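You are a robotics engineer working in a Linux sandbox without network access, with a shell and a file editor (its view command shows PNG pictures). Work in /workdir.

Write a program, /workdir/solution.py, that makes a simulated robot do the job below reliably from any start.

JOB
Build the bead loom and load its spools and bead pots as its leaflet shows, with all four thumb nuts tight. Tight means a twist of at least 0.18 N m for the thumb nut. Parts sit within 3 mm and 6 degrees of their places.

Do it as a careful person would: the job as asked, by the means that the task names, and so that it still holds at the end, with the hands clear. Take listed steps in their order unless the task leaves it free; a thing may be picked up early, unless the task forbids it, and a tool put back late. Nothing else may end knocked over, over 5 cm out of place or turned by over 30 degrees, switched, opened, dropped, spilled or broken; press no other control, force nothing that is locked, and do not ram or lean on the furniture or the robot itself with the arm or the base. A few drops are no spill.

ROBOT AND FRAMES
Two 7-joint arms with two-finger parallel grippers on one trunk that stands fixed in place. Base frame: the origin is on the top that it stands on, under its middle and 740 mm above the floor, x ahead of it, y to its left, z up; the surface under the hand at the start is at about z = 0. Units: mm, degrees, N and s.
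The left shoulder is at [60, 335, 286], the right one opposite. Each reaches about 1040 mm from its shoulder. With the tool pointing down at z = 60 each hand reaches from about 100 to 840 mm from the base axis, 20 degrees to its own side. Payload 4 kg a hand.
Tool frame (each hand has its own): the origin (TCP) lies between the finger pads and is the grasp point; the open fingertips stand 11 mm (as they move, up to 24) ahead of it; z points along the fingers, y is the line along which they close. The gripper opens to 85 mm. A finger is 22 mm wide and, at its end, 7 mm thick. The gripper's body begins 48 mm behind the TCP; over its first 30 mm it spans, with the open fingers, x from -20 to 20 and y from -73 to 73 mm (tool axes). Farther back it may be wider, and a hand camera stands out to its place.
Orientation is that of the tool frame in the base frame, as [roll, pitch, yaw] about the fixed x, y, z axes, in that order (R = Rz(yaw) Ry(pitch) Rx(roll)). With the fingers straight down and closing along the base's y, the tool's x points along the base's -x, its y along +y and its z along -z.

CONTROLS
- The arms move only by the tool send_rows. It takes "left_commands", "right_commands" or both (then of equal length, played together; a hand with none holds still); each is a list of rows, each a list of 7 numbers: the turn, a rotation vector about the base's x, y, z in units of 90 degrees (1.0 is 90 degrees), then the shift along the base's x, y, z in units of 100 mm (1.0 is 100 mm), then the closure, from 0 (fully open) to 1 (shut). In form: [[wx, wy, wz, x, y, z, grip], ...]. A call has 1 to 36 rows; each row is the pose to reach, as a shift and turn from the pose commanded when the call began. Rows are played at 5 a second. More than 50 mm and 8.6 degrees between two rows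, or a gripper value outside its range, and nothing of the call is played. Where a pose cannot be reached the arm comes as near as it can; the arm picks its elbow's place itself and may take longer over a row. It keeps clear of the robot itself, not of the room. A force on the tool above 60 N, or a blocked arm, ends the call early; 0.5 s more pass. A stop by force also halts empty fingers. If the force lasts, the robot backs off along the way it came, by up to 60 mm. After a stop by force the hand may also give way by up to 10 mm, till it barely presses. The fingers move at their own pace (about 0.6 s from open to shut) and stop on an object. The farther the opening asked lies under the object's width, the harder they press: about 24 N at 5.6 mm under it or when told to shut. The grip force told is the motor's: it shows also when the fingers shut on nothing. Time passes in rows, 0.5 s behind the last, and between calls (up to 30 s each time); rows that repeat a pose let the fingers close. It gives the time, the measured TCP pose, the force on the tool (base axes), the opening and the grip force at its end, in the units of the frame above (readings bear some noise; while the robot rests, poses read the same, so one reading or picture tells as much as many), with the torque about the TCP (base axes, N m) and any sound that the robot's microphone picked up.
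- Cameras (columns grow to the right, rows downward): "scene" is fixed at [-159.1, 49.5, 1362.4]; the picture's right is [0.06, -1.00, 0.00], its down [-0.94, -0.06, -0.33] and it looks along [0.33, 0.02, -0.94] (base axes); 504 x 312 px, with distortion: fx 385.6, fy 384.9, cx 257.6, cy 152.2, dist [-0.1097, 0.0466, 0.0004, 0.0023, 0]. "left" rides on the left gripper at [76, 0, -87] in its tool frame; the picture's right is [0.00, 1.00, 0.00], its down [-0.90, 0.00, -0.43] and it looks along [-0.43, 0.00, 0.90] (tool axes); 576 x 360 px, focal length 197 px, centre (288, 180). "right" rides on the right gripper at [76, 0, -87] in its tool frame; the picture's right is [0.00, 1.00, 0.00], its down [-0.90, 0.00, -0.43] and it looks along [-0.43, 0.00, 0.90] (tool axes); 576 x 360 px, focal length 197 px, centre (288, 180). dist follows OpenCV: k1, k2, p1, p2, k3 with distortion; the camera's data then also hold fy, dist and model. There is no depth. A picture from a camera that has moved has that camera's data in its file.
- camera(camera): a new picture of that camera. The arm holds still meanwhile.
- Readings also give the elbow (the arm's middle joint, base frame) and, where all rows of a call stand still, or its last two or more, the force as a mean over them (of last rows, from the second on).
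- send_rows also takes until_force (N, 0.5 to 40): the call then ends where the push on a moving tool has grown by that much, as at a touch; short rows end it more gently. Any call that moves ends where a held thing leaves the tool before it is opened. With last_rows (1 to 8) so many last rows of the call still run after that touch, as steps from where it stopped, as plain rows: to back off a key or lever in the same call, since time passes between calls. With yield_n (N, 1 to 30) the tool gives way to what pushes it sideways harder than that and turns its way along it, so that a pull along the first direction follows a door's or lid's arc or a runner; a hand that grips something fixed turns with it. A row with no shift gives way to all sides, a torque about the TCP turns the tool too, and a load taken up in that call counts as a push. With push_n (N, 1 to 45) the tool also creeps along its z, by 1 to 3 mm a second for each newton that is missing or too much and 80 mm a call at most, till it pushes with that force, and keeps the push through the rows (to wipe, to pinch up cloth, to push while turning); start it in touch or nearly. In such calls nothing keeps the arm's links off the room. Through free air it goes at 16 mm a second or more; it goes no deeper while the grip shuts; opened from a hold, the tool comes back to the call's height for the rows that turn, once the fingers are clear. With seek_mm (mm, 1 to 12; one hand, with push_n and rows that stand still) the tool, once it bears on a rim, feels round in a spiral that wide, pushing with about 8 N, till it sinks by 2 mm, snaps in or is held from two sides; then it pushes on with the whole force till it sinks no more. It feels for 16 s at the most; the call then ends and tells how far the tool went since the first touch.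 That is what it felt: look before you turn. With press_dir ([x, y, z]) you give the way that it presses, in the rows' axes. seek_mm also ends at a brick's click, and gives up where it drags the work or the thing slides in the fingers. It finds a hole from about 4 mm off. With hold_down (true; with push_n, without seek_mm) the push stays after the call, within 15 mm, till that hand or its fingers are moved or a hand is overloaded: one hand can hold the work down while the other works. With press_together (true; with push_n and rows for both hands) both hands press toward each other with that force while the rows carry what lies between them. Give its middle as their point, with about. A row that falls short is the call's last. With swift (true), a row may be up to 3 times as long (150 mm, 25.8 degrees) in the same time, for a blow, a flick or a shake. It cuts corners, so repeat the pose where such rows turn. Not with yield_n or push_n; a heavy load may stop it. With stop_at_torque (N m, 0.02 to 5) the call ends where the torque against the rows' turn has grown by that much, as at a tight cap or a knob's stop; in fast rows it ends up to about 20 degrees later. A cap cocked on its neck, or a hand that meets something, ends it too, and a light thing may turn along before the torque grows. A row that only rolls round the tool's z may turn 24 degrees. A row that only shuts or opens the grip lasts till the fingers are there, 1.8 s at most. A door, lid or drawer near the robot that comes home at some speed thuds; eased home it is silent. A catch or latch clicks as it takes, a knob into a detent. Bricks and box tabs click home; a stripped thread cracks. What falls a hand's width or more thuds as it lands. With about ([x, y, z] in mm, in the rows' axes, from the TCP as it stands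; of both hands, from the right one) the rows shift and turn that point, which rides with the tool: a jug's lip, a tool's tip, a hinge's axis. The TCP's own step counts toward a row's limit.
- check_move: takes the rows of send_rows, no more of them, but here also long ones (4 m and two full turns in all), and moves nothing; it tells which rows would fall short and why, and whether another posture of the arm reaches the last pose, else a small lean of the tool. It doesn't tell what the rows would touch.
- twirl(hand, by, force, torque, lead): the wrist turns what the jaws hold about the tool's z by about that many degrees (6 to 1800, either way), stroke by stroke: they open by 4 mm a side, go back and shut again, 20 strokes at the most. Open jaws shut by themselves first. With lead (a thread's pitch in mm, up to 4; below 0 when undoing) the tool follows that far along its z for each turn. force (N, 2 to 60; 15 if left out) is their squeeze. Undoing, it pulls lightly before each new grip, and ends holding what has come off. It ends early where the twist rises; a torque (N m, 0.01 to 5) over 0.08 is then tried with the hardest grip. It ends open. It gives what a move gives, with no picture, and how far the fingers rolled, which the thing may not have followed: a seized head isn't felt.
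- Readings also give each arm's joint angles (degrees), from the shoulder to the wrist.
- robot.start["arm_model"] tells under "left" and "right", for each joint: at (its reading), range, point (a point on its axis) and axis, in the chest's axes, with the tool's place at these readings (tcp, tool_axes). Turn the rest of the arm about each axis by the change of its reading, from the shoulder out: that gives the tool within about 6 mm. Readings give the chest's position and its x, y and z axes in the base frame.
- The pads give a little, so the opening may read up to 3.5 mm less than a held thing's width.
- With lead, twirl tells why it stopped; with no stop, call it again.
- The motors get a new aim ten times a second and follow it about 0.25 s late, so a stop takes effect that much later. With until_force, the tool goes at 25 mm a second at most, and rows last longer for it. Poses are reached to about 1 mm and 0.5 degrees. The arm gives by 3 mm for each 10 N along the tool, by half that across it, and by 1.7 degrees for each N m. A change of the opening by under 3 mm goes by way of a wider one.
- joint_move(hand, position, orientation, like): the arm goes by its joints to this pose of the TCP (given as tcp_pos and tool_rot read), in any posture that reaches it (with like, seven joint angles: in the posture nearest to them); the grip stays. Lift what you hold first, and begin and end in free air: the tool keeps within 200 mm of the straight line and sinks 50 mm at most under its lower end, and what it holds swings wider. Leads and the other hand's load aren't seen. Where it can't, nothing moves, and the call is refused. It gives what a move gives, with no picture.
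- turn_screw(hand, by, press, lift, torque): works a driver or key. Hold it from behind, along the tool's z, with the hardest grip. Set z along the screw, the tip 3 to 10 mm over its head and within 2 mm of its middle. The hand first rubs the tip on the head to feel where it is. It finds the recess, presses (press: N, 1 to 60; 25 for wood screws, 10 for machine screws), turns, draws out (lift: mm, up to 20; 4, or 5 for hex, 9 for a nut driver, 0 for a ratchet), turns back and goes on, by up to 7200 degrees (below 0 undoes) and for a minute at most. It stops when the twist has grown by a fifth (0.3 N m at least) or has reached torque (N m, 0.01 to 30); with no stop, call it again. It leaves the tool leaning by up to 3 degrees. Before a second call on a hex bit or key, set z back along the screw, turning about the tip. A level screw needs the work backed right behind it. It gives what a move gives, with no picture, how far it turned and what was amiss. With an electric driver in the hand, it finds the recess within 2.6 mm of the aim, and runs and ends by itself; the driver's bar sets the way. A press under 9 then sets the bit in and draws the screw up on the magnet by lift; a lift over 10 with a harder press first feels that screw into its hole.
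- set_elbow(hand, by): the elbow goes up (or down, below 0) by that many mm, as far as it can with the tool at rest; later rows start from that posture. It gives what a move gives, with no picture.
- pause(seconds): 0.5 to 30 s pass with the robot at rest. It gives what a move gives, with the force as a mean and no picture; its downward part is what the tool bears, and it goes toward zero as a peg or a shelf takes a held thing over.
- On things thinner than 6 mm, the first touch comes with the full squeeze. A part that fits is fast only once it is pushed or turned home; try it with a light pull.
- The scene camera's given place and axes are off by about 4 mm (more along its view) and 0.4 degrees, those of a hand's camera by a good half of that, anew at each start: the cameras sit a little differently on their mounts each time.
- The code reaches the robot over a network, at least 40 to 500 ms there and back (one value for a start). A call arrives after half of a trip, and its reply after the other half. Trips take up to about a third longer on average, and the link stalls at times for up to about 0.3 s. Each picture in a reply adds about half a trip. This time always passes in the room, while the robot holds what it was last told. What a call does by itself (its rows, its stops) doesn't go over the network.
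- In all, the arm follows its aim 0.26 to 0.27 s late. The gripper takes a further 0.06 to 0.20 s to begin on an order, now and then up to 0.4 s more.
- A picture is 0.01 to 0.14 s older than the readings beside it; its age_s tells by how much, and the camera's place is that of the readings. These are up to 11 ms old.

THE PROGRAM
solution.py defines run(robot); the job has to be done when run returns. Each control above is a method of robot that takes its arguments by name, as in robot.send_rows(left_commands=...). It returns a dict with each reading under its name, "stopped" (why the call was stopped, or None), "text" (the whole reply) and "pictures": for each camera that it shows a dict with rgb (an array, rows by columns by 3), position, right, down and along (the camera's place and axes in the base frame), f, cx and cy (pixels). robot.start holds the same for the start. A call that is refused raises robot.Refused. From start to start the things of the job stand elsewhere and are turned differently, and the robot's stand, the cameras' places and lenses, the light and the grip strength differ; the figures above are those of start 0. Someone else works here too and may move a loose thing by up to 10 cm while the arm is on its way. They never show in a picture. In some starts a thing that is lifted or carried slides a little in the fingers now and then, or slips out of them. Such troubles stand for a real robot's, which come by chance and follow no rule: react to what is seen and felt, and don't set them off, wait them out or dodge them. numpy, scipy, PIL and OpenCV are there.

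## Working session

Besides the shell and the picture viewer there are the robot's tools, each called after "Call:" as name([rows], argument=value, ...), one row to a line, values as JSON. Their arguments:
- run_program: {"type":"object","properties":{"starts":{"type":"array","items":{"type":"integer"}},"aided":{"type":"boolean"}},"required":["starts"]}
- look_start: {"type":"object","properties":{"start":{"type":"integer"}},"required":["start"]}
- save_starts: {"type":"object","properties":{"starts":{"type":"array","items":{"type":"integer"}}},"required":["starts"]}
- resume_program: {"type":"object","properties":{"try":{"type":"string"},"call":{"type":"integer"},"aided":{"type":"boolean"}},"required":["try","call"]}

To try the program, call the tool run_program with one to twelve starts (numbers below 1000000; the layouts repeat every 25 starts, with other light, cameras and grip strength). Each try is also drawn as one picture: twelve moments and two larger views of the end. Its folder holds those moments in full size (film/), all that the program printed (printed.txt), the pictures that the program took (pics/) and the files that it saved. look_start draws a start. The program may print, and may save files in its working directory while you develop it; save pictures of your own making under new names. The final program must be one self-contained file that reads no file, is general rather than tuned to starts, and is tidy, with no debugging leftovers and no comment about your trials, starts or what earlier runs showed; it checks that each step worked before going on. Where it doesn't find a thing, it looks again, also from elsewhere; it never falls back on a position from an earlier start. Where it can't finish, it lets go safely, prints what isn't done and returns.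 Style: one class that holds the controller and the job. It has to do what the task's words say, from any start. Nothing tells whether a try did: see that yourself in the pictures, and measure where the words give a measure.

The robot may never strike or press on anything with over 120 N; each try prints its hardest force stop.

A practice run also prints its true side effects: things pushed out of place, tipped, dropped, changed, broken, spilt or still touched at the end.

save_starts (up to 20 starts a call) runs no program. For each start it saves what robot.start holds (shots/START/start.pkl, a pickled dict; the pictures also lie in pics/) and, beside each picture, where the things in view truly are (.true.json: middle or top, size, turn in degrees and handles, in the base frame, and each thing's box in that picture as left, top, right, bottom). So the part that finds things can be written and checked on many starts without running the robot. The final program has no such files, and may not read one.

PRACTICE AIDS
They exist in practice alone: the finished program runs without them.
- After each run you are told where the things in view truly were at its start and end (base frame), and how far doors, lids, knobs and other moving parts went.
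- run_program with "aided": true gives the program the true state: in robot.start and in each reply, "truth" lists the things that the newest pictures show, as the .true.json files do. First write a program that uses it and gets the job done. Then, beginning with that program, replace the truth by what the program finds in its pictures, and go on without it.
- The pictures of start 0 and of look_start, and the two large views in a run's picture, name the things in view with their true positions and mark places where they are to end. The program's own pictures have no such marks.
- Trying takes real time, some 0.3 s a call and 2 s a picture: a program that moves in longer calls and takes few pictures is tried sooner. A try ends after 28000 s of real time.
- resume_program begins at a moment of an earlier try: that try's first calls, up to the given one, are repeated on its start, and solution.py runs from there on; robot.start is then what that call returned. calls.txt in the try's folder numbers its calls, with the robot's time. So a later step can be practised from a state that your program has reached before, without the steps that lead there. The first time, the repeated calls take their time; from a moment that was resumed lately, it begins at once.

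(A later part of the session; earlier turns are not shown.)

Call:
run_program(starts=[25,26,27,28,29,30,31,32,33,34,35,36], aided=true)

```text
start 25: the program ran to its end; ended at 90 s after 35 calls; force stops 0; side effects: none; picture: runs/016_start25/film.png
truly, at the start (base frame, mm): loom base middle [359.0, 105.0, 47.0], turned -90.0 degrees; loom cheek middle [268.0, 359.0, 26.0], turned 88.0 degrees; loom cheek middle [201.0, 318.0, 26.0], turned 4.0 degrees; loom cheek middle [93.0, 85.0, 26.0], turned 160.0 degrees; loom cheek middle [205.0, -121.0, 26.0], turned -86.0 degrees; warp roller middle [376.0, 284.0, 12.0], turned -87.0 degrees; comb bar middle [357.0, 365.0, 10.0], turned 62.0 degrees; spool pin middle [84.0, 180.0, 31.0], turned -177.0 degrees; warp roller middle [329.0, -88.0, 12.0], turned -83.0 degrees; comb bar middle [310.0, -176.0, 10.0], turned -112.0 degrees; blue thread spool middle [495.0, -117.0, 18.0], turned -113.0 degrees; yellow thread spool middle [448.0, 330.0, 18.0], turned 166.0 degrees; red bead pot middle [442.0, -228.0, 16.0], turned -131.0 degrees; white bead pot middle [466.0, 233.0, 16.0], turned -120.0 degrees; teal bead pot middle [464.0, 94.0, 16.0], turned 86.0 degrees; thumb nut middle [219.0, -46.0, 12.0], turned 137.0 degrees
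truly, at the end (base frame, mm): loom base middle [359.0, 105.0, 47.0], turned -90.0 degrees; loom cheek middle [268.0, 359.0, 26.0], turned 88.0 degrees; loom cheek middle [201.0, 318.0, 26.0], turned 4.0 degrees; loom cheek middle [93.0, 85.0, 26.0], turned 160.0 degrees; loom cheek middle [205.0, -121.0, 26.0], turned -86.0 degrees; warp roller middle [376.0, 284.0, 12.0], turned -87.0 degrees; comb bar middle [357.0, 365.0, 10.0], turned 62.0 degrees; spool pin middle [84.0, 180.0, 31.0], turned -177.0 degrees; comb bar middle [310.0, -176.0, 10.0], turned -112.0 degrees; blue thread spool middle [495.0, -117.0, 18.0], turned -113.0 degrees; yellow thread spool middle [448.0, 330.0, 18.0], turned 166.0 degrees; red bead pot middle [442.0, -228.0, 16.0], turned -131.0 degrees; white bead pot middle [466.0, 233.0, 16.0], turned -120.0 degrees; teal bead pot middle [464.0, 94.0, 16.0], turned 86.0 degrees; thumb nut middle [161.0, -134.0, 8.0], turned -142.0 degrees; thumb nut middle [255.0, 23.0, 8.0], turned 30.0 degrees
True [516. 408.]
left [24. 28.  0. 98. 25. 67. 54.] [471. 273. 195.] False 73.8 0.1 None
16 3.38407495

start 26: the program ran to its end; ended at 94 s after 36 calls; force stops 0; side effects: none; picture: runs/016_start26/film.png
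truly, at the start (base frame, mm): loom base middle [359.0, 205.0, 47.0], turned -90.0 degrees; loom cheek middle [211.0, 472.0, 26.0], turned 0.0 degrees; loom cheek middle [73.0, 149.0, 26.0], turned -2.0 degrees; loom cheek middle [186.0, -46.0, 26.0], turned -76.0 degrees; loom cheek middle [263.0, -13.0, 26.0], turned 27.0 degrees; warp roller middle [332.0, 385.0, 12.0], turned -84.0 degrees; comb bar middle [360.0, 468.0, 10.0], turned 39.0 degrees; spool pin middle [264.0, 307.0, 31.0], turned 76.0 degrees; warp roller middle [451.0, -69.0, 12.0], turned -33.0 degrees; comb bar middle [109.0, 23.0, 10.0], turned -25.0 degrees; spool pin middle [473.0, 121.0, 31.0], turned 56.0 degrees; blue thread spool middle [468.0, 24.0, 18.0], turned 75.0 degrees; yellow thread spool middle [466.0, 165.0, 18.0], turned -171.0 degrees; red bead pot middle [356.0, -53.0, 16.0], turned -178.0 degrees; white bead pot middle [472.0, 462.0, 16.0], turned -42.0 degrees; teal bead pot middle [484.0, 223.0, 16.0], turned 9.0 degrees
truly, at the end (base frame, mm): loom base middle [359.0, 205.0, 47.0], turned -90.0 degrees; loom cheek middle [211.0, 472.0, 26.0], turned 0.0 degrees; loom cheek middle [73.0, 149.0, 26.0], turned -2.0 degrees; loom cheek middle [186.0, -46.0, 26.0], turned -76.0 degrees; loom cheek middle [263.0, -13.0, 26.0], turned 27.0 degrees; warp roller middle [332.0, 385.0, 12.0], turned -84.0 degrees; comb bar middle [360.0, 468.0, 10.0], turned 39.0 degrees; warp roller middle [451.0, -69.0, 12.0], turned -33.0 degrees; comb bar middle [109.0, 23.0, 10.0], turned -25.0 degrees; spool pin middle [473.0, 121.0, 31.0], turned 56.0 degrees; blue thread spool middle [468.0, 24.0, 18.0], turned 75.0 degrees; yellow thread spool middle [466.0, 165.0, 18.0], turned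 -171.0 degrees; red bead pot middle [356.0, -53.0, 16.0], turned -178.0 degrees; white bead pot middle [472.0, 462.0, 16.0], turned -42.0 degrees; teal bead pot middle [484.0, 223.0, 16.0], turned 9.0 degrees; thumb nut middle [124.0, 245.0, 8.0], turned -51.0 degrees
True [512. 508.]
16 3.62043163

start 27: the program ran to its end; ended at 72 s after 32 calls; force stops 0; side effects: none; picture: runs/016_start27/film.png
truly, at the start (base frame, mm): loom base middle [359.0, 505.0, 47.0], turned -90.0 degrees; loom cheek middle [223.0, 706.0, 26.0], turned 83.0 degrees; loom cheek middle [119.0, 763.0, 26.0], turned -176.0 degrees; loom cheek middle [275.0, 205.0, 26.0], turned 166.0 degrees; loom cheek middle [120.0, 572.0, 26.0], turned 143.0 degrees; warp roller middle [356.0, 691.0, 12.0], turned -90.0 degrees; comb bar middle [347.0, 785.0, 10.0], turned 81.0 degrees; spool pin middle [192.0, 786.0, 31.0], turned -50.0 degrees; warp roller middle [234.0, 285.0, 12.0], turned -100.0 degrees; comb bar middle [418.0, 278.0, 10.0], turned -22.0 degrees; spool pin middle [261.0, 458.0, 31.0], turned -108.0 degrees; blue thread spool middle [407.0, 162.0, 18.0], turned 115.0 degrees; yellow thread spool middle [475.0, 640.0, 18.0], turned 116.0 degrees; red bead pot middle [474.0, 504.0, 16.0], turned -130.0 degrees; white bead pot middle [481.0, 243.0, 16.0], turned -56.0 degrees; teal bead pot middle [582.0, 761.0, 16.0], turned 79.0 degrees
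truly, at the end (base frame, mm): loom base middle [359.0, 505.0, 47.0], turned -90.0 degrees; loom cheek middle [223.0, 706.0, 26.0], turned 83.0 degrees; loom cheek middle [119.0, 763.0, 26.0], turned -176.0 degrees; loom cheek middle [275.0, 205.0, 26.0], turned 166.0 degrees; loom cheek middle [120.0, 572.0, 26.0], turned 143.0 degrees; warp roller middle [356.0, 691.0, 12.0], turned -90.0 degrees; comb bar middle [347.0, 785.0, 10.0], turned 81.0 degrees; spool pin middle [192.0, 786.0, 31.0], turned -50.0 degrees; warp roller middle [234.0, 285.0, 12.0], turned -100.0 degrees; comb bar middle [418.0, 278.0, 10.0], turned -22.0 degrees; spool pin middle [261.0, 458.0, 31.0], turned -108.0 degrees; blue thread spool middle [407.0, 162.0, 18.0], turned 115.0 degrees; yellow thread spool middle [475.0, 640.0, 18.0], turned 116.0 degrees; red bead pot middle [474.0, 504.0, 16.0], turned -130.0 degrees; white bead pot middle [481.0, 243.0, 16.0], turned -56.0 degrees; teal bead pot middle [582.0, 761.0, 16.0], turned 79.0 degrees
True [510. 808.]
15 2.98137914

start 28: the program ran to its end; ended at 104 s after 41 calls; force stops 0; side effects: none; picture: runs/016_start28/film.png
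truly, at the start (base frame, mm): loom base middle [359.0, 155.0, 47.0], turned -90.0 degrees; loom cheek middle [100.0, 162.0, 26.0], turned -92.0 degrees; loom cheek middle [437.0, 444.0, 26.0], turned -157.0 degrees; loom cheek middle [156.0, 91.0, 26.0], turned -134.0 degrees; loom cheek middle [64.0, 75.0, 26.0], turned 177.0 degrees; warp roller middle [358.0, 391.0, 12.0], turned 9.0 degrees; comb bar middle [264.0, 103.0, 10.0], turned -178.0 degrees; spool pin middle [148.0, 340.0, 31.0], turned -136.0 degrees; warp roller middle [224.0, -99.0, 12.0], turned -97.0 degrees; comb bar middle [433.0, -77.0, 10.0], turned -25.0 degrees; spool pin middle [168.0, -29.0, 31.0], turned -74.0 degrees; blue thread spool middle [359.0, -100.0, 18.0], turned -48.0 degrees; yellow thread spool middle [463.0, 290.0, 18.0], turned -102.0 degrees; red bead pot middle [256.0, -36.0, 16.0], turned 117.0 degrees; white bead pot middle [451.0, 389.0, 16.0], turned 177.0 degrees; teal bead pot middle [462.0, 225.0, 16.0], turned -60.0 degrees
truly, at the end (base frame, mm): loom base middle [359.0, 155.0, 47.0], turned -90.0 degrees; loom cheek middle [100.0, 162.0, 26.0], turned -92.0 degrees; loom cheek middle [437.0, 444.0, 26.0], turned -157.0 degrees; loom cheek middle [156.0, 91.0, 26.0], turned -134.0 degrees; loom cheek middle [64.0, 75.0, 26.0], turned 177.0 degrees; warp roller middle [358.0, 391.0, 12.0], turned 9.0 degrees; comb bar middle [264.0, 103.0, 10.0], turned -178.0 degrees; spool pin middle [148.0, 340.0, 31.0], turned -136.0 degrees; warp roller middle [224.0, -99.0, 12.0], turned -97.0 degrees; comb bar middle [433.0, -77.0, 10.0], turned -25.0 degrees; blue thread spool middle [359.0, -100.0, 18.0], turned -48.0 degrees; yellow thread spool middle [463.0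, 290.0, 18.0], turned -102.0 degrees; red bead pot middle [256.0, -36.0, 16.0], turned 117.0 degrees; white bead pot middle [451.0, 389.0, 16.0], turned 177.0 degrees; teal bead pot middle [462.0, 225.0, 16.0], turned -60.0 degrees; thumb nut middle [246.0, 366.0, 8.0], turned -95.0 degrees
True [512. 460.]
17 3.85902976

start 29: the program ran to its end; ended at 67 s after 36 calls; force stops 0; side effects: none; picture: runs/016_start29/film.png
truly, at the start (base frame, mm): loom base middle [364.0, 107.0, 47.0], turned -91.0 degrees; loom cheek middle [83.0, 233.0, 26.0], turned -85.0 degrees; loom cheek middle [284.0, 379.0, 26.0], turned -94.0 degrees; loom cheek middle [296.0, -161.0, 26.0], turned 48.0 degrees; loom cheek middle [122.0, 95.0, 26.0], turned 55.0 degrees; warp roller middle [331.0, 298.0, 12.0], turned -103.0 degrees; comb bar middle [414.0, 385.0, 10.0], turned -84.0 degrees; spool pin middle [142.0, 230.0, 31.0], turned -168.0 degrees; warp roller middle [372.0, -72.0, 12.0], turned -88.0 degrees; comb bar middle [427.0, -231.0, 10.0], turned 158.0 degrees; spool pin middle [464.0, -89.0, 31.0], turned 101.0 degrees; blue thread spool middle [362.0, -165.0, 18.0], turned 167.0 degrees; yellow thread spool middle [207.0, 324.0, 18.0], turned 53.0 degrees; red bead pot middle [471.0, 35.0, 16.0], turned -75.0 degrees; white bead pot middle [472.0, 213.0, 16.0], turned -95.0 degrees; teal bead pot middle [469.0, 148.0, 16.0], turned -94.0 degrees
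truly, at the end (base frame, mm): loom base middle [364.0, 107.0, 47.0], turned -91.0 degrees; loom cheek middle [83.0, 233.0, 26.0], turned -85.0 degrees; loom cheek middle [284.0, 379.0, 26.0], turned -94.0 degrees; loom cheek middle [296.0, -161.0, 26.0], turned 48.0 degrees; loom cheek middle [122.0, 95.0, 26.0], turned 55.0 degrees; warp roller middle [331.0, 298.0, 12.0], turned -103.0 degrees; comb bar middle [414.0, 385.0, 10.0], turned -84.0 degrees; spool pin middle [142.0, 230.0, 31.0], turned -168.0 degrees; warp roller middle [372.0, -72.0, 12.0], turned -88.0 degrees; comb bar middle [427.0, -231.0, 10.0], turned 158.0 degrees; spool pin middle [464.0, -89.0, 31.0], turned 101.0 degrees; blue thread spool middle [362.0, -165.0, 18.0], turned 167.0 degrees; yellow thread spool middle [207.0, 324.0, 18.0], turned 53.0 degrees; red bead pot middle [471.0, 35.0, 16.0], turned -75.0 degrees; white bead pot middle [472.0, 213.0, 16.0], turned -95.0 degrees; teal bead pot middle [469.0, 148.0, 16.0], turned -94.0 degrees
True [510. 412.]
left [ 86.  -3.   0. 133.   0.  50.  94.] [ 75. 111. 195.] False 67.0 0.3 None
16 3.553502317

start 30: the program ran to its end; ended at 83 s after 39 calls; force stops 0; side effects: none; picture: runs/016_start30/film.png
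truly, at the start (base frame, mm): loom base middle [341.0, 316.0, 47.0], turned -97.0 degrees; loom cheek middle [240.0, 552.0, 26.0], turned -40.0 degrees; loom cheek middle [42.0, 467.0, 26.0], turned -121.0 degrees; loom cheek middle [130.0, 138.0, 26.0], turned 127.0 degrees; loom cheek middle [223.0, 67.0, 26.0], turned -44.0 degrees; warp roller middle [356.0, 507.0, 12.0], turned -80.0 degrees; comb bar middle [365.0, 560.0, 10.0], turned -90.0 degrees; spool pin middle [476.0, 594.0, 31.0], turned 67.0 degrees; warp roller middle [396.0, 97.0, 12.0], turned -102.0 degrees; comb bar middle [255.0, -6.0, 10.0], turned -95.0 degrees; spool pin middle [465.0, 428.0, 31.0], turned -14.0 degrees; blue thread spool middle [463.0, 177.0, 18.0], turned -53.0 degrees; yellow thread spool middle [460.0, 470.0, 18.0], turned -89.0 degrees; red bead pot middle [467.0, 251.0, 16.0], turned -79.0 degrees; white bead pot middle [159.0, 434.0, 16.0], turned 15.0 degrees; teal bead pot middle [463.0, 308.0, 16.0], turned 107.0 degrees
truly, at the end (base frame, mm): loom base middle [341.0, 316.0, 47.0], turned -97.0 degrees; loom cheek middle [240.0, 552.0, 26.0], turned -40.0 degrees; loom cheek middle [42.0, 467.0, 26.0], turned -121.0 degrees; loom cheek middle [130.0, 138.0, 26.0], turned 127.0 degrees; loom cheek middle [223.0, 67.0, 26.0], turned -44.0 degrees; warp roller middle [356.0, 507.0, 12.0], turned -80.0 degrees; comb bar middle [365.0, 560.0, 10.0], turned -90.0 degrees; spool pin middle [476.0, 594.0, 31.0], turned 67.0 degrees; warp roller middle [396.0, 97.0, 12.0], turned -102.0 degrees; comb bar middle [255.0, -6.0, 10.0], turned -95.0 degrees; spool pin middle [465.0, 428.0, 31.0], turned -14.0 degrees; blue thread spool middle [463.0, 177.0, 18.0],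 turned -53.0 degrees; yellow thread spool middle [460.0, 470.0, 18.0], turned -89.0 degrees; red bead pot middle [467.0, 251.0, 16.0], turned -79.0 degrees; white bead pot middle [159.0, 434.0, 16.0], turned 15.0 degrees; teal bead pot middle [463.0, 308.0, 16.0], turned 107.0 degrees
True [508. 612.]
16 3.50251847

start 31: the program ran to its end; ended at 65 s after 33 calls; force stops 0; side effects: none; picture: runs/016_start31/film.png
truly, at the start (base frame, mm): loom base middle [343.0, 404.0, 47.0], turned -89.0 degrees; loom cheek middle [82.0, 478.0, 26.0], turned -137.0 degrees; loom cheek middle [306.0, 671.0, 26.0], turned 107.0 degrees; loom cheek middle [226.0, 211.0, 26.0], turned 110.0 degrees; loom cheek middle [308.0, 193.0, 26.0], turned -12.0 degrees; warp roller middle [302.0, 597.0, 12.0], turned -84.0 degrees; comb bar middle [189.0, 661.0, 10.0], turned 94.0 degrees; spool pin middle [524.0, 673.0, 31.0], turned 25.0 degrees; warp roller middle [132.0, 91.0, 12.0], turned 63.0 degrees; comb bar middle [341.0, 131.0, 10.0], turned -81.0 degrees; spool pin middle [454.0, 69.0, 31.0], turned 84.0 degrees; blue thread spool middle [454.0, 214.0, 18.0], turned 51.0 degrees; yellow thread spool middle [482.0, 575.0, 18.0], turned -67.0 degrees; red bead pot middle [465.0, 349.0, 16.0], turned -116.0 degrees; white bead pot middle [390.0, 206.0, 16.0], turned -99.0 degrees; teal bead pot middle [451.0, 459.0, 16.0], turned -79.0 degrees
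truly, at the end (base frame, mm): loom base middle [343.0, 404.0, 47.0], turned -89.0 degrees; loom cheek middle [82.0, 478.0, 26.0], turned -137.0 degrees; loom cheek middle [306.0, 671.0, 26.0], turned 107.0 degrees; loom cheek middle [226.0, 211.0, 26.0], turned 110.0 degrees; loom cheek middle [308.0, 193.0, 26.0], turned -12.0 degrees; warp roller middle [302.0, 597.0, 12.0], turned -84.0 degrees; comb bar middle [189.0, 661.0, 10.0], turned 94.0 degrees; warp roller middle [132.0, 91.0, 12.0], turned 63.0 degrees; comb bar middle [341.0, 131.0, 10.0], turned -81.0 degrees; blue thread spool middle [454.0, 214.0, 18.0], turned 51.0 degrees; yellow thread spool middle [482.0, 575.0, 18.0], turned -67.0 degrees; red bead pot middle [465.0, 349.0, 16.0], turned -116.0 degrees; white bead pot middle [390.0, 206.0, 16.0], turned -99.0 degrees; teal bead pot middle [451.0, 459.0, 16.0], turned -79.0 degrees; thumb nut middle [137.0, 285.0, 8.0], turned -12.0 degrees
True [508. 710.]
16 3.12207336

start 32: the program ran to its end; ended at 92 s after 39 calls; force stops 0; side effects: none; picture: runs/016_start32/film.png
truly, at the start (base frame, mm): loom base middle [311.0, 360.0, 47.0], turned -90.0 degrees; loom cheek middle [-13.0, 573.0, 26.0], turned 96.0 degrees; loom cheek middle [208.0, 592.0, 26.0], turned -108.0 degrees; loom cheek middle [144.0, 566.0, 26.0], turned -80.0 degrees; loom cheek middle [140.0, 50.0, 26.0], turned 149.0 degrees; warp roller middle [380.0, 551.0, 12.0], turned -81.0 degrees; comb bar middle [273.0, 610.0, 10.0], turned -3.0 degrees; warp roller middle [65.0, 169.0, 12.0], turned -109.0 degrees; comb bar middle [423.0, 153.0, 10.0], turned 14.0 degrees; spool pin middle [214.0, 223.0, 13.0], turned 97.0 degrees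; blue thread spool middle [344.0, 85.0, 18.0], turned 17.0 degrees; yellow thread spool middle [418.0, 480.0, 18.0], turned -157.0 degrees; red bead pot middle [387.0, 25.0, 16.0], turned 109.0 degrees; white bead pot middle [168.0, 163.0, 16.0], turned 84.0 degrees; teal bead pot middle [433.0, 415.0, 16.0], turned -100.0 degrees; thumb nut middle [120.0, 237.0, 8.0], turned 144.0 degrees
truly, at the end (base frame, mm): loom base middle [311.0, 360.0, 47.0], turned -90.0 degrees; loom cheek middle [-13.0, 573.0, 26.0], turned 96.0 degrees; loom cheek middle [208.0, 592.0, 26.0], turned -108.0 degrees; loom cheek middle [144.0, 566.0, 26.0], turned -80.0 degrees; loom cheek middle [140.0, 50.0, 26.0], turned 149.0 degrees; warp roller middle [380.0, 551.0, 12.0], turned -81.0 degrees; comb bar middle [273.0, 610.0, 10.0], turned -3.0 degrees; warp roller middle [65.0, 169.0, 12.0], turned -109.0 degrees; comb bar middle [423.0, 153.0, 10.0], turned 14.0 degrees; spool pin middle [214.0, 223.0, 13.0], turned 97.0 degrees; blue thread spool middle [344.0, 85.0, 18.0], turned 17.0 degrees; yellow thread spool middle [418.0, 480.0, 18.0], turned -157.0 degrees; red bead pot middle [387.0, 25.0, 16.0], turned 109.0 degrees; white bead pot middle [168.0, 163.0, 16.0], turned 84.0 degrees; teal bead pot middle [433.0, 415.0, 16.0], turned -100.0 degrees; thumb nut middle [120.0, 237.0, 8.0], turned 144.0 degrees
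True [458. 658.]
17 3.135498048

start 33: the program ran to its end; ended at 106 s after 44 calls; force stops 0; side effects: none; picture: runs/016_start33/film.png
truly, at the start (base frame, mm): loom base middle [294.0, 108.0, 47.0], turned -87.0 degrees; loom cheek middle [187.0, 390.0, 26.0], turned 166.0 degrees; loom cheek middle [48.0, 221.0, 26.0], turned -31.0 degrees; loom cheek middle [10.0, -141.0, 26.0], turned 156.0 degrees; loom cheek middle [167.0, -183.0, 26.0], turned 76.0 degrees; warp roller middle [290.0, 300.0, 12.0], turned -90.0 degrees; comb bar middle [340.0, 383.0, 10.0], turned -102.0 degrees; warp roller middle [220.0, -108.0, 12.0], turned -90.0 degrees; comb bar middle [415.0, -197.0, 10.0], turned -103.0 degrees; spool pin middle [253.0, -204.0, 31.0], turned -32.0 degrees; blue thread spool middle [414.0, -113.0, 18.0], turned 119.0 degrees; yellow thread spool middle [405.0, 272.0, 18.0], turned 25.0 degrees; red bead pot middle [406.0, 157.0, 16.0], turned 81.0 degrees; white bead pot middle [481.0, 377.0, 16.0], turned 147.0 degrees; teal bead pot middle [426.0, 6.0, 16.0], turned -34.0 degrees; thumb nut middle [158.0, 98.0, 22.0], turned -2.0 degrees
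truly, at the end (base frame, mm): loom base middle [294.0, 108.0, 47.0], turned -87.0 degrees; loom cheek middle [187.0, 390.0, 26.0], turned 166.0 degrees; loom cheek middle [48.0, 221.0, 26.0], turned -31.0 degrees; loom cheek middle [10.0, -141.0, 26.0], turned 156.0 degrees; loom cheek middle [167.0, -183.0, 26.0], turned 76.0 degrees; warp roller middle [290.0, 300.0, 12.0], turned -90.0 degrees; comb bar middle [340.0, 383.0, 10.0], turned -102.0 degrees; spool pin middle [91.0, 117.0, 31.0], turned -28.0 degrees; warp roller middle [220.0, -108.0, 12.0], turned -90.0 degrees; comb bar middle [415.0, -197.0, 10.0], turned -103.0 degrees; blue thread spool middle [414.0, -113.0, 18.0], turned 119.0 degrees; yellow thread spool middle [405.0, 272.0, 18.0], turned 25.0 degrees; red bead pot middle [406.0, 157.0, 16.0], turned 81.0 degrees; white bead pot middle [481.0, 377.0, 16.0], turned 147.0 degrees; teal bead pot middle [426.0, 6.0, 16.0], turned -34.0 degrees; thumb nut middle [158.0, 98.0, 22.0], turned -2.0 degrees
True [458. 414.]
17 3.730448599

start 34: the program ran to its end; ended at 81 s after 32 calls; force stops 0; side effects: none; picture: runs/016_start34/film.png
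truly, at the start (base frame, mm): loom base middle [359.0, 405.0, 47.0], turned -90.0 degrees; loom cheek middle [28.0, 551.0, 26.0], turned 109.0 degrees; loom cheek middle [413.0, 602.0, 26.0], turned 168.0 degrees; loom cheek middle [483.0, 205.0, 26.0], turned -70.0 degrees; loom cheek middle [275.0, 134.0, 26.0], turned 58.0 degrees; warp roller middle [207.0, 633.0, 12.0], turned -3.0 degrees; comb bar middle [368.0, 652.0, 10.0], turned -85.0 degrees; spool pin middle [283.0, 223.0, 31.0], turned 81.0 degrees; warp roller middle [528.0, 91.0, 12.0], turned -65.0 degrees; comb bar middle [386.0, 199.0, 10.0], turned -116.0 degrees; blue thread spool middle [467.0, 337.0, 18.0], turned -72.0 degrees; yellow thread spool middle [477.0, 513.0, 18.0], turned 34.0 degrees; red bead pot middle [473.0, 442.0, 16.0], turned 5.0 degrees; white bead pot middle [339.0, 706.0, 16.0], turned 48.0 degrees; teal bead pot middle [266.0, 665.0, 16.0], turned 12.0 degrees; thumb nut middle [313.0, 607.0, 8.0], turned 167.0 degrees
truly, at the end (base frame, mm): loom base middle [359.0, 405.0, 47.0], turned -90.0 degrees; loom cheek middle [28.0, 551.0, 26.0], turned 109.0 degrees; loom cheek middle [413.0, 602.0, 26.0], turned 168.0 degrees; loom cheek middle [483.0, 205.0, 26.0], turned -70.0 degrees; loom cheek middle [275.0, 134.0, 26.0], turned 58.0 degrees; warp roller middle [207.0, 633.0, 12.0], turned -3.0 degrees; comb bar middle [368.0, 652.0, 10.0], turned -85.0 degrees; spool pin middle [283.0, 223.0, 31.0], turned 81.0 degrees; warp roller middle [528.0, 91.0, 12.0], turned -65.0 degrees; comb bar middle [386.0, 199.0, 10.0], turned -116.0 degrees; blue thread spool middle [467.0, 337.0, 18.0], turned -72.0 degrees; yellow thread spool middle [477.0, 513.0, 18.0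], turned 34.0 degrees; red bead pot middle [473.0, 442.0, 16.0], turned 5.0 degrees; white bead pot middle [339.0, 706.0, 16.0], turned 48.0 degrees; teal bead pot middle [266.0, 665.0, 16.0], turned 12.0 degrees; thumb nut middle [313.0, 607.0, 8.0], turned 167.0 degrees
True [510. 710.]
15 2.97807694

start 35: the program ran to its end; ended at 117 s after 41 calls; force stops 0; side effects: none; picture: runs/016_start35/film.png
truly, at the start (base frame, mm): loom base middle [302.0, 102.0, 47.0], turned -90.0 degrees; loom cheek middle [-32.0, 150.0, 26.0], turned 137.0 degrees; loom cheek middle [105.0, 29.0, 26.0], turned -80.0 degrees; loom cheek middle [72.0, -170.0, 26.0], turned 113.0 degrees; loom cheek middle [243.0, -149.0, 26.0], turned 180.0 degrees; warp roller middle [380.0, 335.0, 12.0], turned 122.0 degrees; comb bar middle [237.0, 342.0, 10.0], turned 72.0 degrees; spool pin middle [432.0, 83.0, 31.0], turned 146.0 degrees; warp roller middle [271.0, -79.0, 12.0], turned -94.0 degrees; comb bar middle [489.0, -198.0, 10.0], turned -24.0 degrees; blue thread spool middle [427.0, -26.0, 18.0], turned 14.0 degrees; yellow thread spool middle [356.0, 409.0, 18.0], turned -98.0 degrees; red bead pot middle [376.0, -103.0, 16.0], turned -12.0 degrees; white bead pot middle [156.0, -59.0, 16.0], turned -174.0 degrees; teal bead pot middle [407.0, 240.0, 16.0], turned 4.0 degrees; thumb nut middle [63.0, 135.0, 8.0], turned 136.0 degrees
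truly, at the end (base frame, mm): loom base middle [302.0, 102.0, 47.0], turned -90.0 degrees; loom cheek middle [-32.0, 150.0, 26.0], turned 137.0 degrees; loom cheek middle [105.0, 29.0, 26.0], turned -80.0 degrees; loom cheek middle [72.0, -170.0, 26.0], turned 113.0 degrees; loom cheek middle [243.0, -149.0, 26.0], turned 180.0 degrees; warp roller middle [380.0, 335.0, 12.0], turned 122.0 degrees; comb bar middle [237.0, 342.0, 10.0], turned 72.0 degrees; spool pin middle [432.0, 83.0, 31.0], turned 146.0 degrees; warp roller middle [271.0, -79.0, 12.0], turned -94.0 degrees; comb bar middle [489.0, -198.0, 10.0], turned -24.0 degrees; blue thread spool middle [427.0, -26.0, 18.0], turned 14.0 degrees; yellow thread spool middle [356.0, 409.0, 18.0], turned -98.0 degrees; red bead pot middle [376.0, -103.0, 16.0], turned -12.0 degrees; white bead pot middle [156.0, -59.0, 16.0], turned -174.0 degrees; teal bead pot middle [407.0, 240.0, 16.0], turned 4.0 degrees; thumb nut middle [63.0, 135.0, 8.0], turned 136.0 degrees
True [456. 412.]
17 3.39347179

start 36: the program ran to its end; ended at 88 s after 43 calls; force stops 0; side effects: none; picture: runs/016_start36/film.png
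truly, at the start (base frame, mm): loom base middle [350.0, 308.0, 47.0], turned -96.0 degrees; loom cheek middle [138.0, 406.0, 26.0], turned 132.0 degrees; loom cheek middle [167.0, 543.0, 26.0], turned 102.0 degrees; loom cheek middle [121.0, 18.0, 26.0], turned 70.0 degrees; loom cheek middle [193.0, 84.0, 26.0], turned -93.0 degrees; warp roller middle [354.0, 504.0, 12.0], turned -102.0 degrees; comb bar middle [515.0, 546.0, 10.0], turned 97.0 degrees; spool pin middle [211.0, 555.0, 31.0], turned 3.0 degrees; warp roller middle [294.0, 107.0, 12.0], turned -75.0 degrees; comb bar middle [365.0, 50.0, 10.0], turned -90.0 degrees; spool pin middle [501.0, 46.0, 31.0], turned -156.0 degrees; blue thread spool middle [443.0, 113.0, 18.0], turned 154.0 degrees; yellow thread spool middle [483.0, 445.0, 18.0], turned -98.0 degrees; red bead pot middle [322.0, 5.0, 16.0], turned 60.0 degrees; white bead pot middle [282.0, 590.0, 16.0], turned 169.0 degrees; teal bead pot middle [476.0, 346.0, 16.0], turned 17.0 degrees
truly, at the end (base frame, mm): loom base middle [350.0, 308.0, 47.0], turned -96.0 degrees; loom cheek middle [138.0, 406.0, 26.0], turned 132.0 degrees; loom cheek middle [167.0, 543.0, 26.0], turned 102.0 degrees; loom cheek middle [121.0, 18.0, 26.0], turned 70.0 degrees; warp roller middle [354.0, 504.0, 12.0], turned -102.0 degrees; comb bar middle [515.0, 546.0, 10.0], turned 97.0 degrees; spool pin middle [211.0, 555.0, 31.0], turned 3.0 degrees; comb bar middle [365.0, 50.0, 10.0], turned -90.0 degrees; spool pin middle [501.0, 46.0, 31.0], turned -156.0 degrees; yellow thread spool middle [483.0, 445.0, 18.0], turned -98.0 degrees; white bead pot middle [282.0, 590.0, 16.0], turned 169.0 degrees; teal bead pot middle [476.0, 346.0, 16.0],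 turned 17.0 degrees; thumb nut middle [223.0, 610.0, 8.0], turned -70.0 degrees; thumb nut middle [116.0, 522.0, 8.0], turned -91.0 degrees; thumb nut middle [400.0, -27.0, 8.0], turned -106.0 degrees; peg strip middle [217.0, 305.0, 10.0], turned -90.0 degrees
True [510. 610.]
17 3.774576579
```

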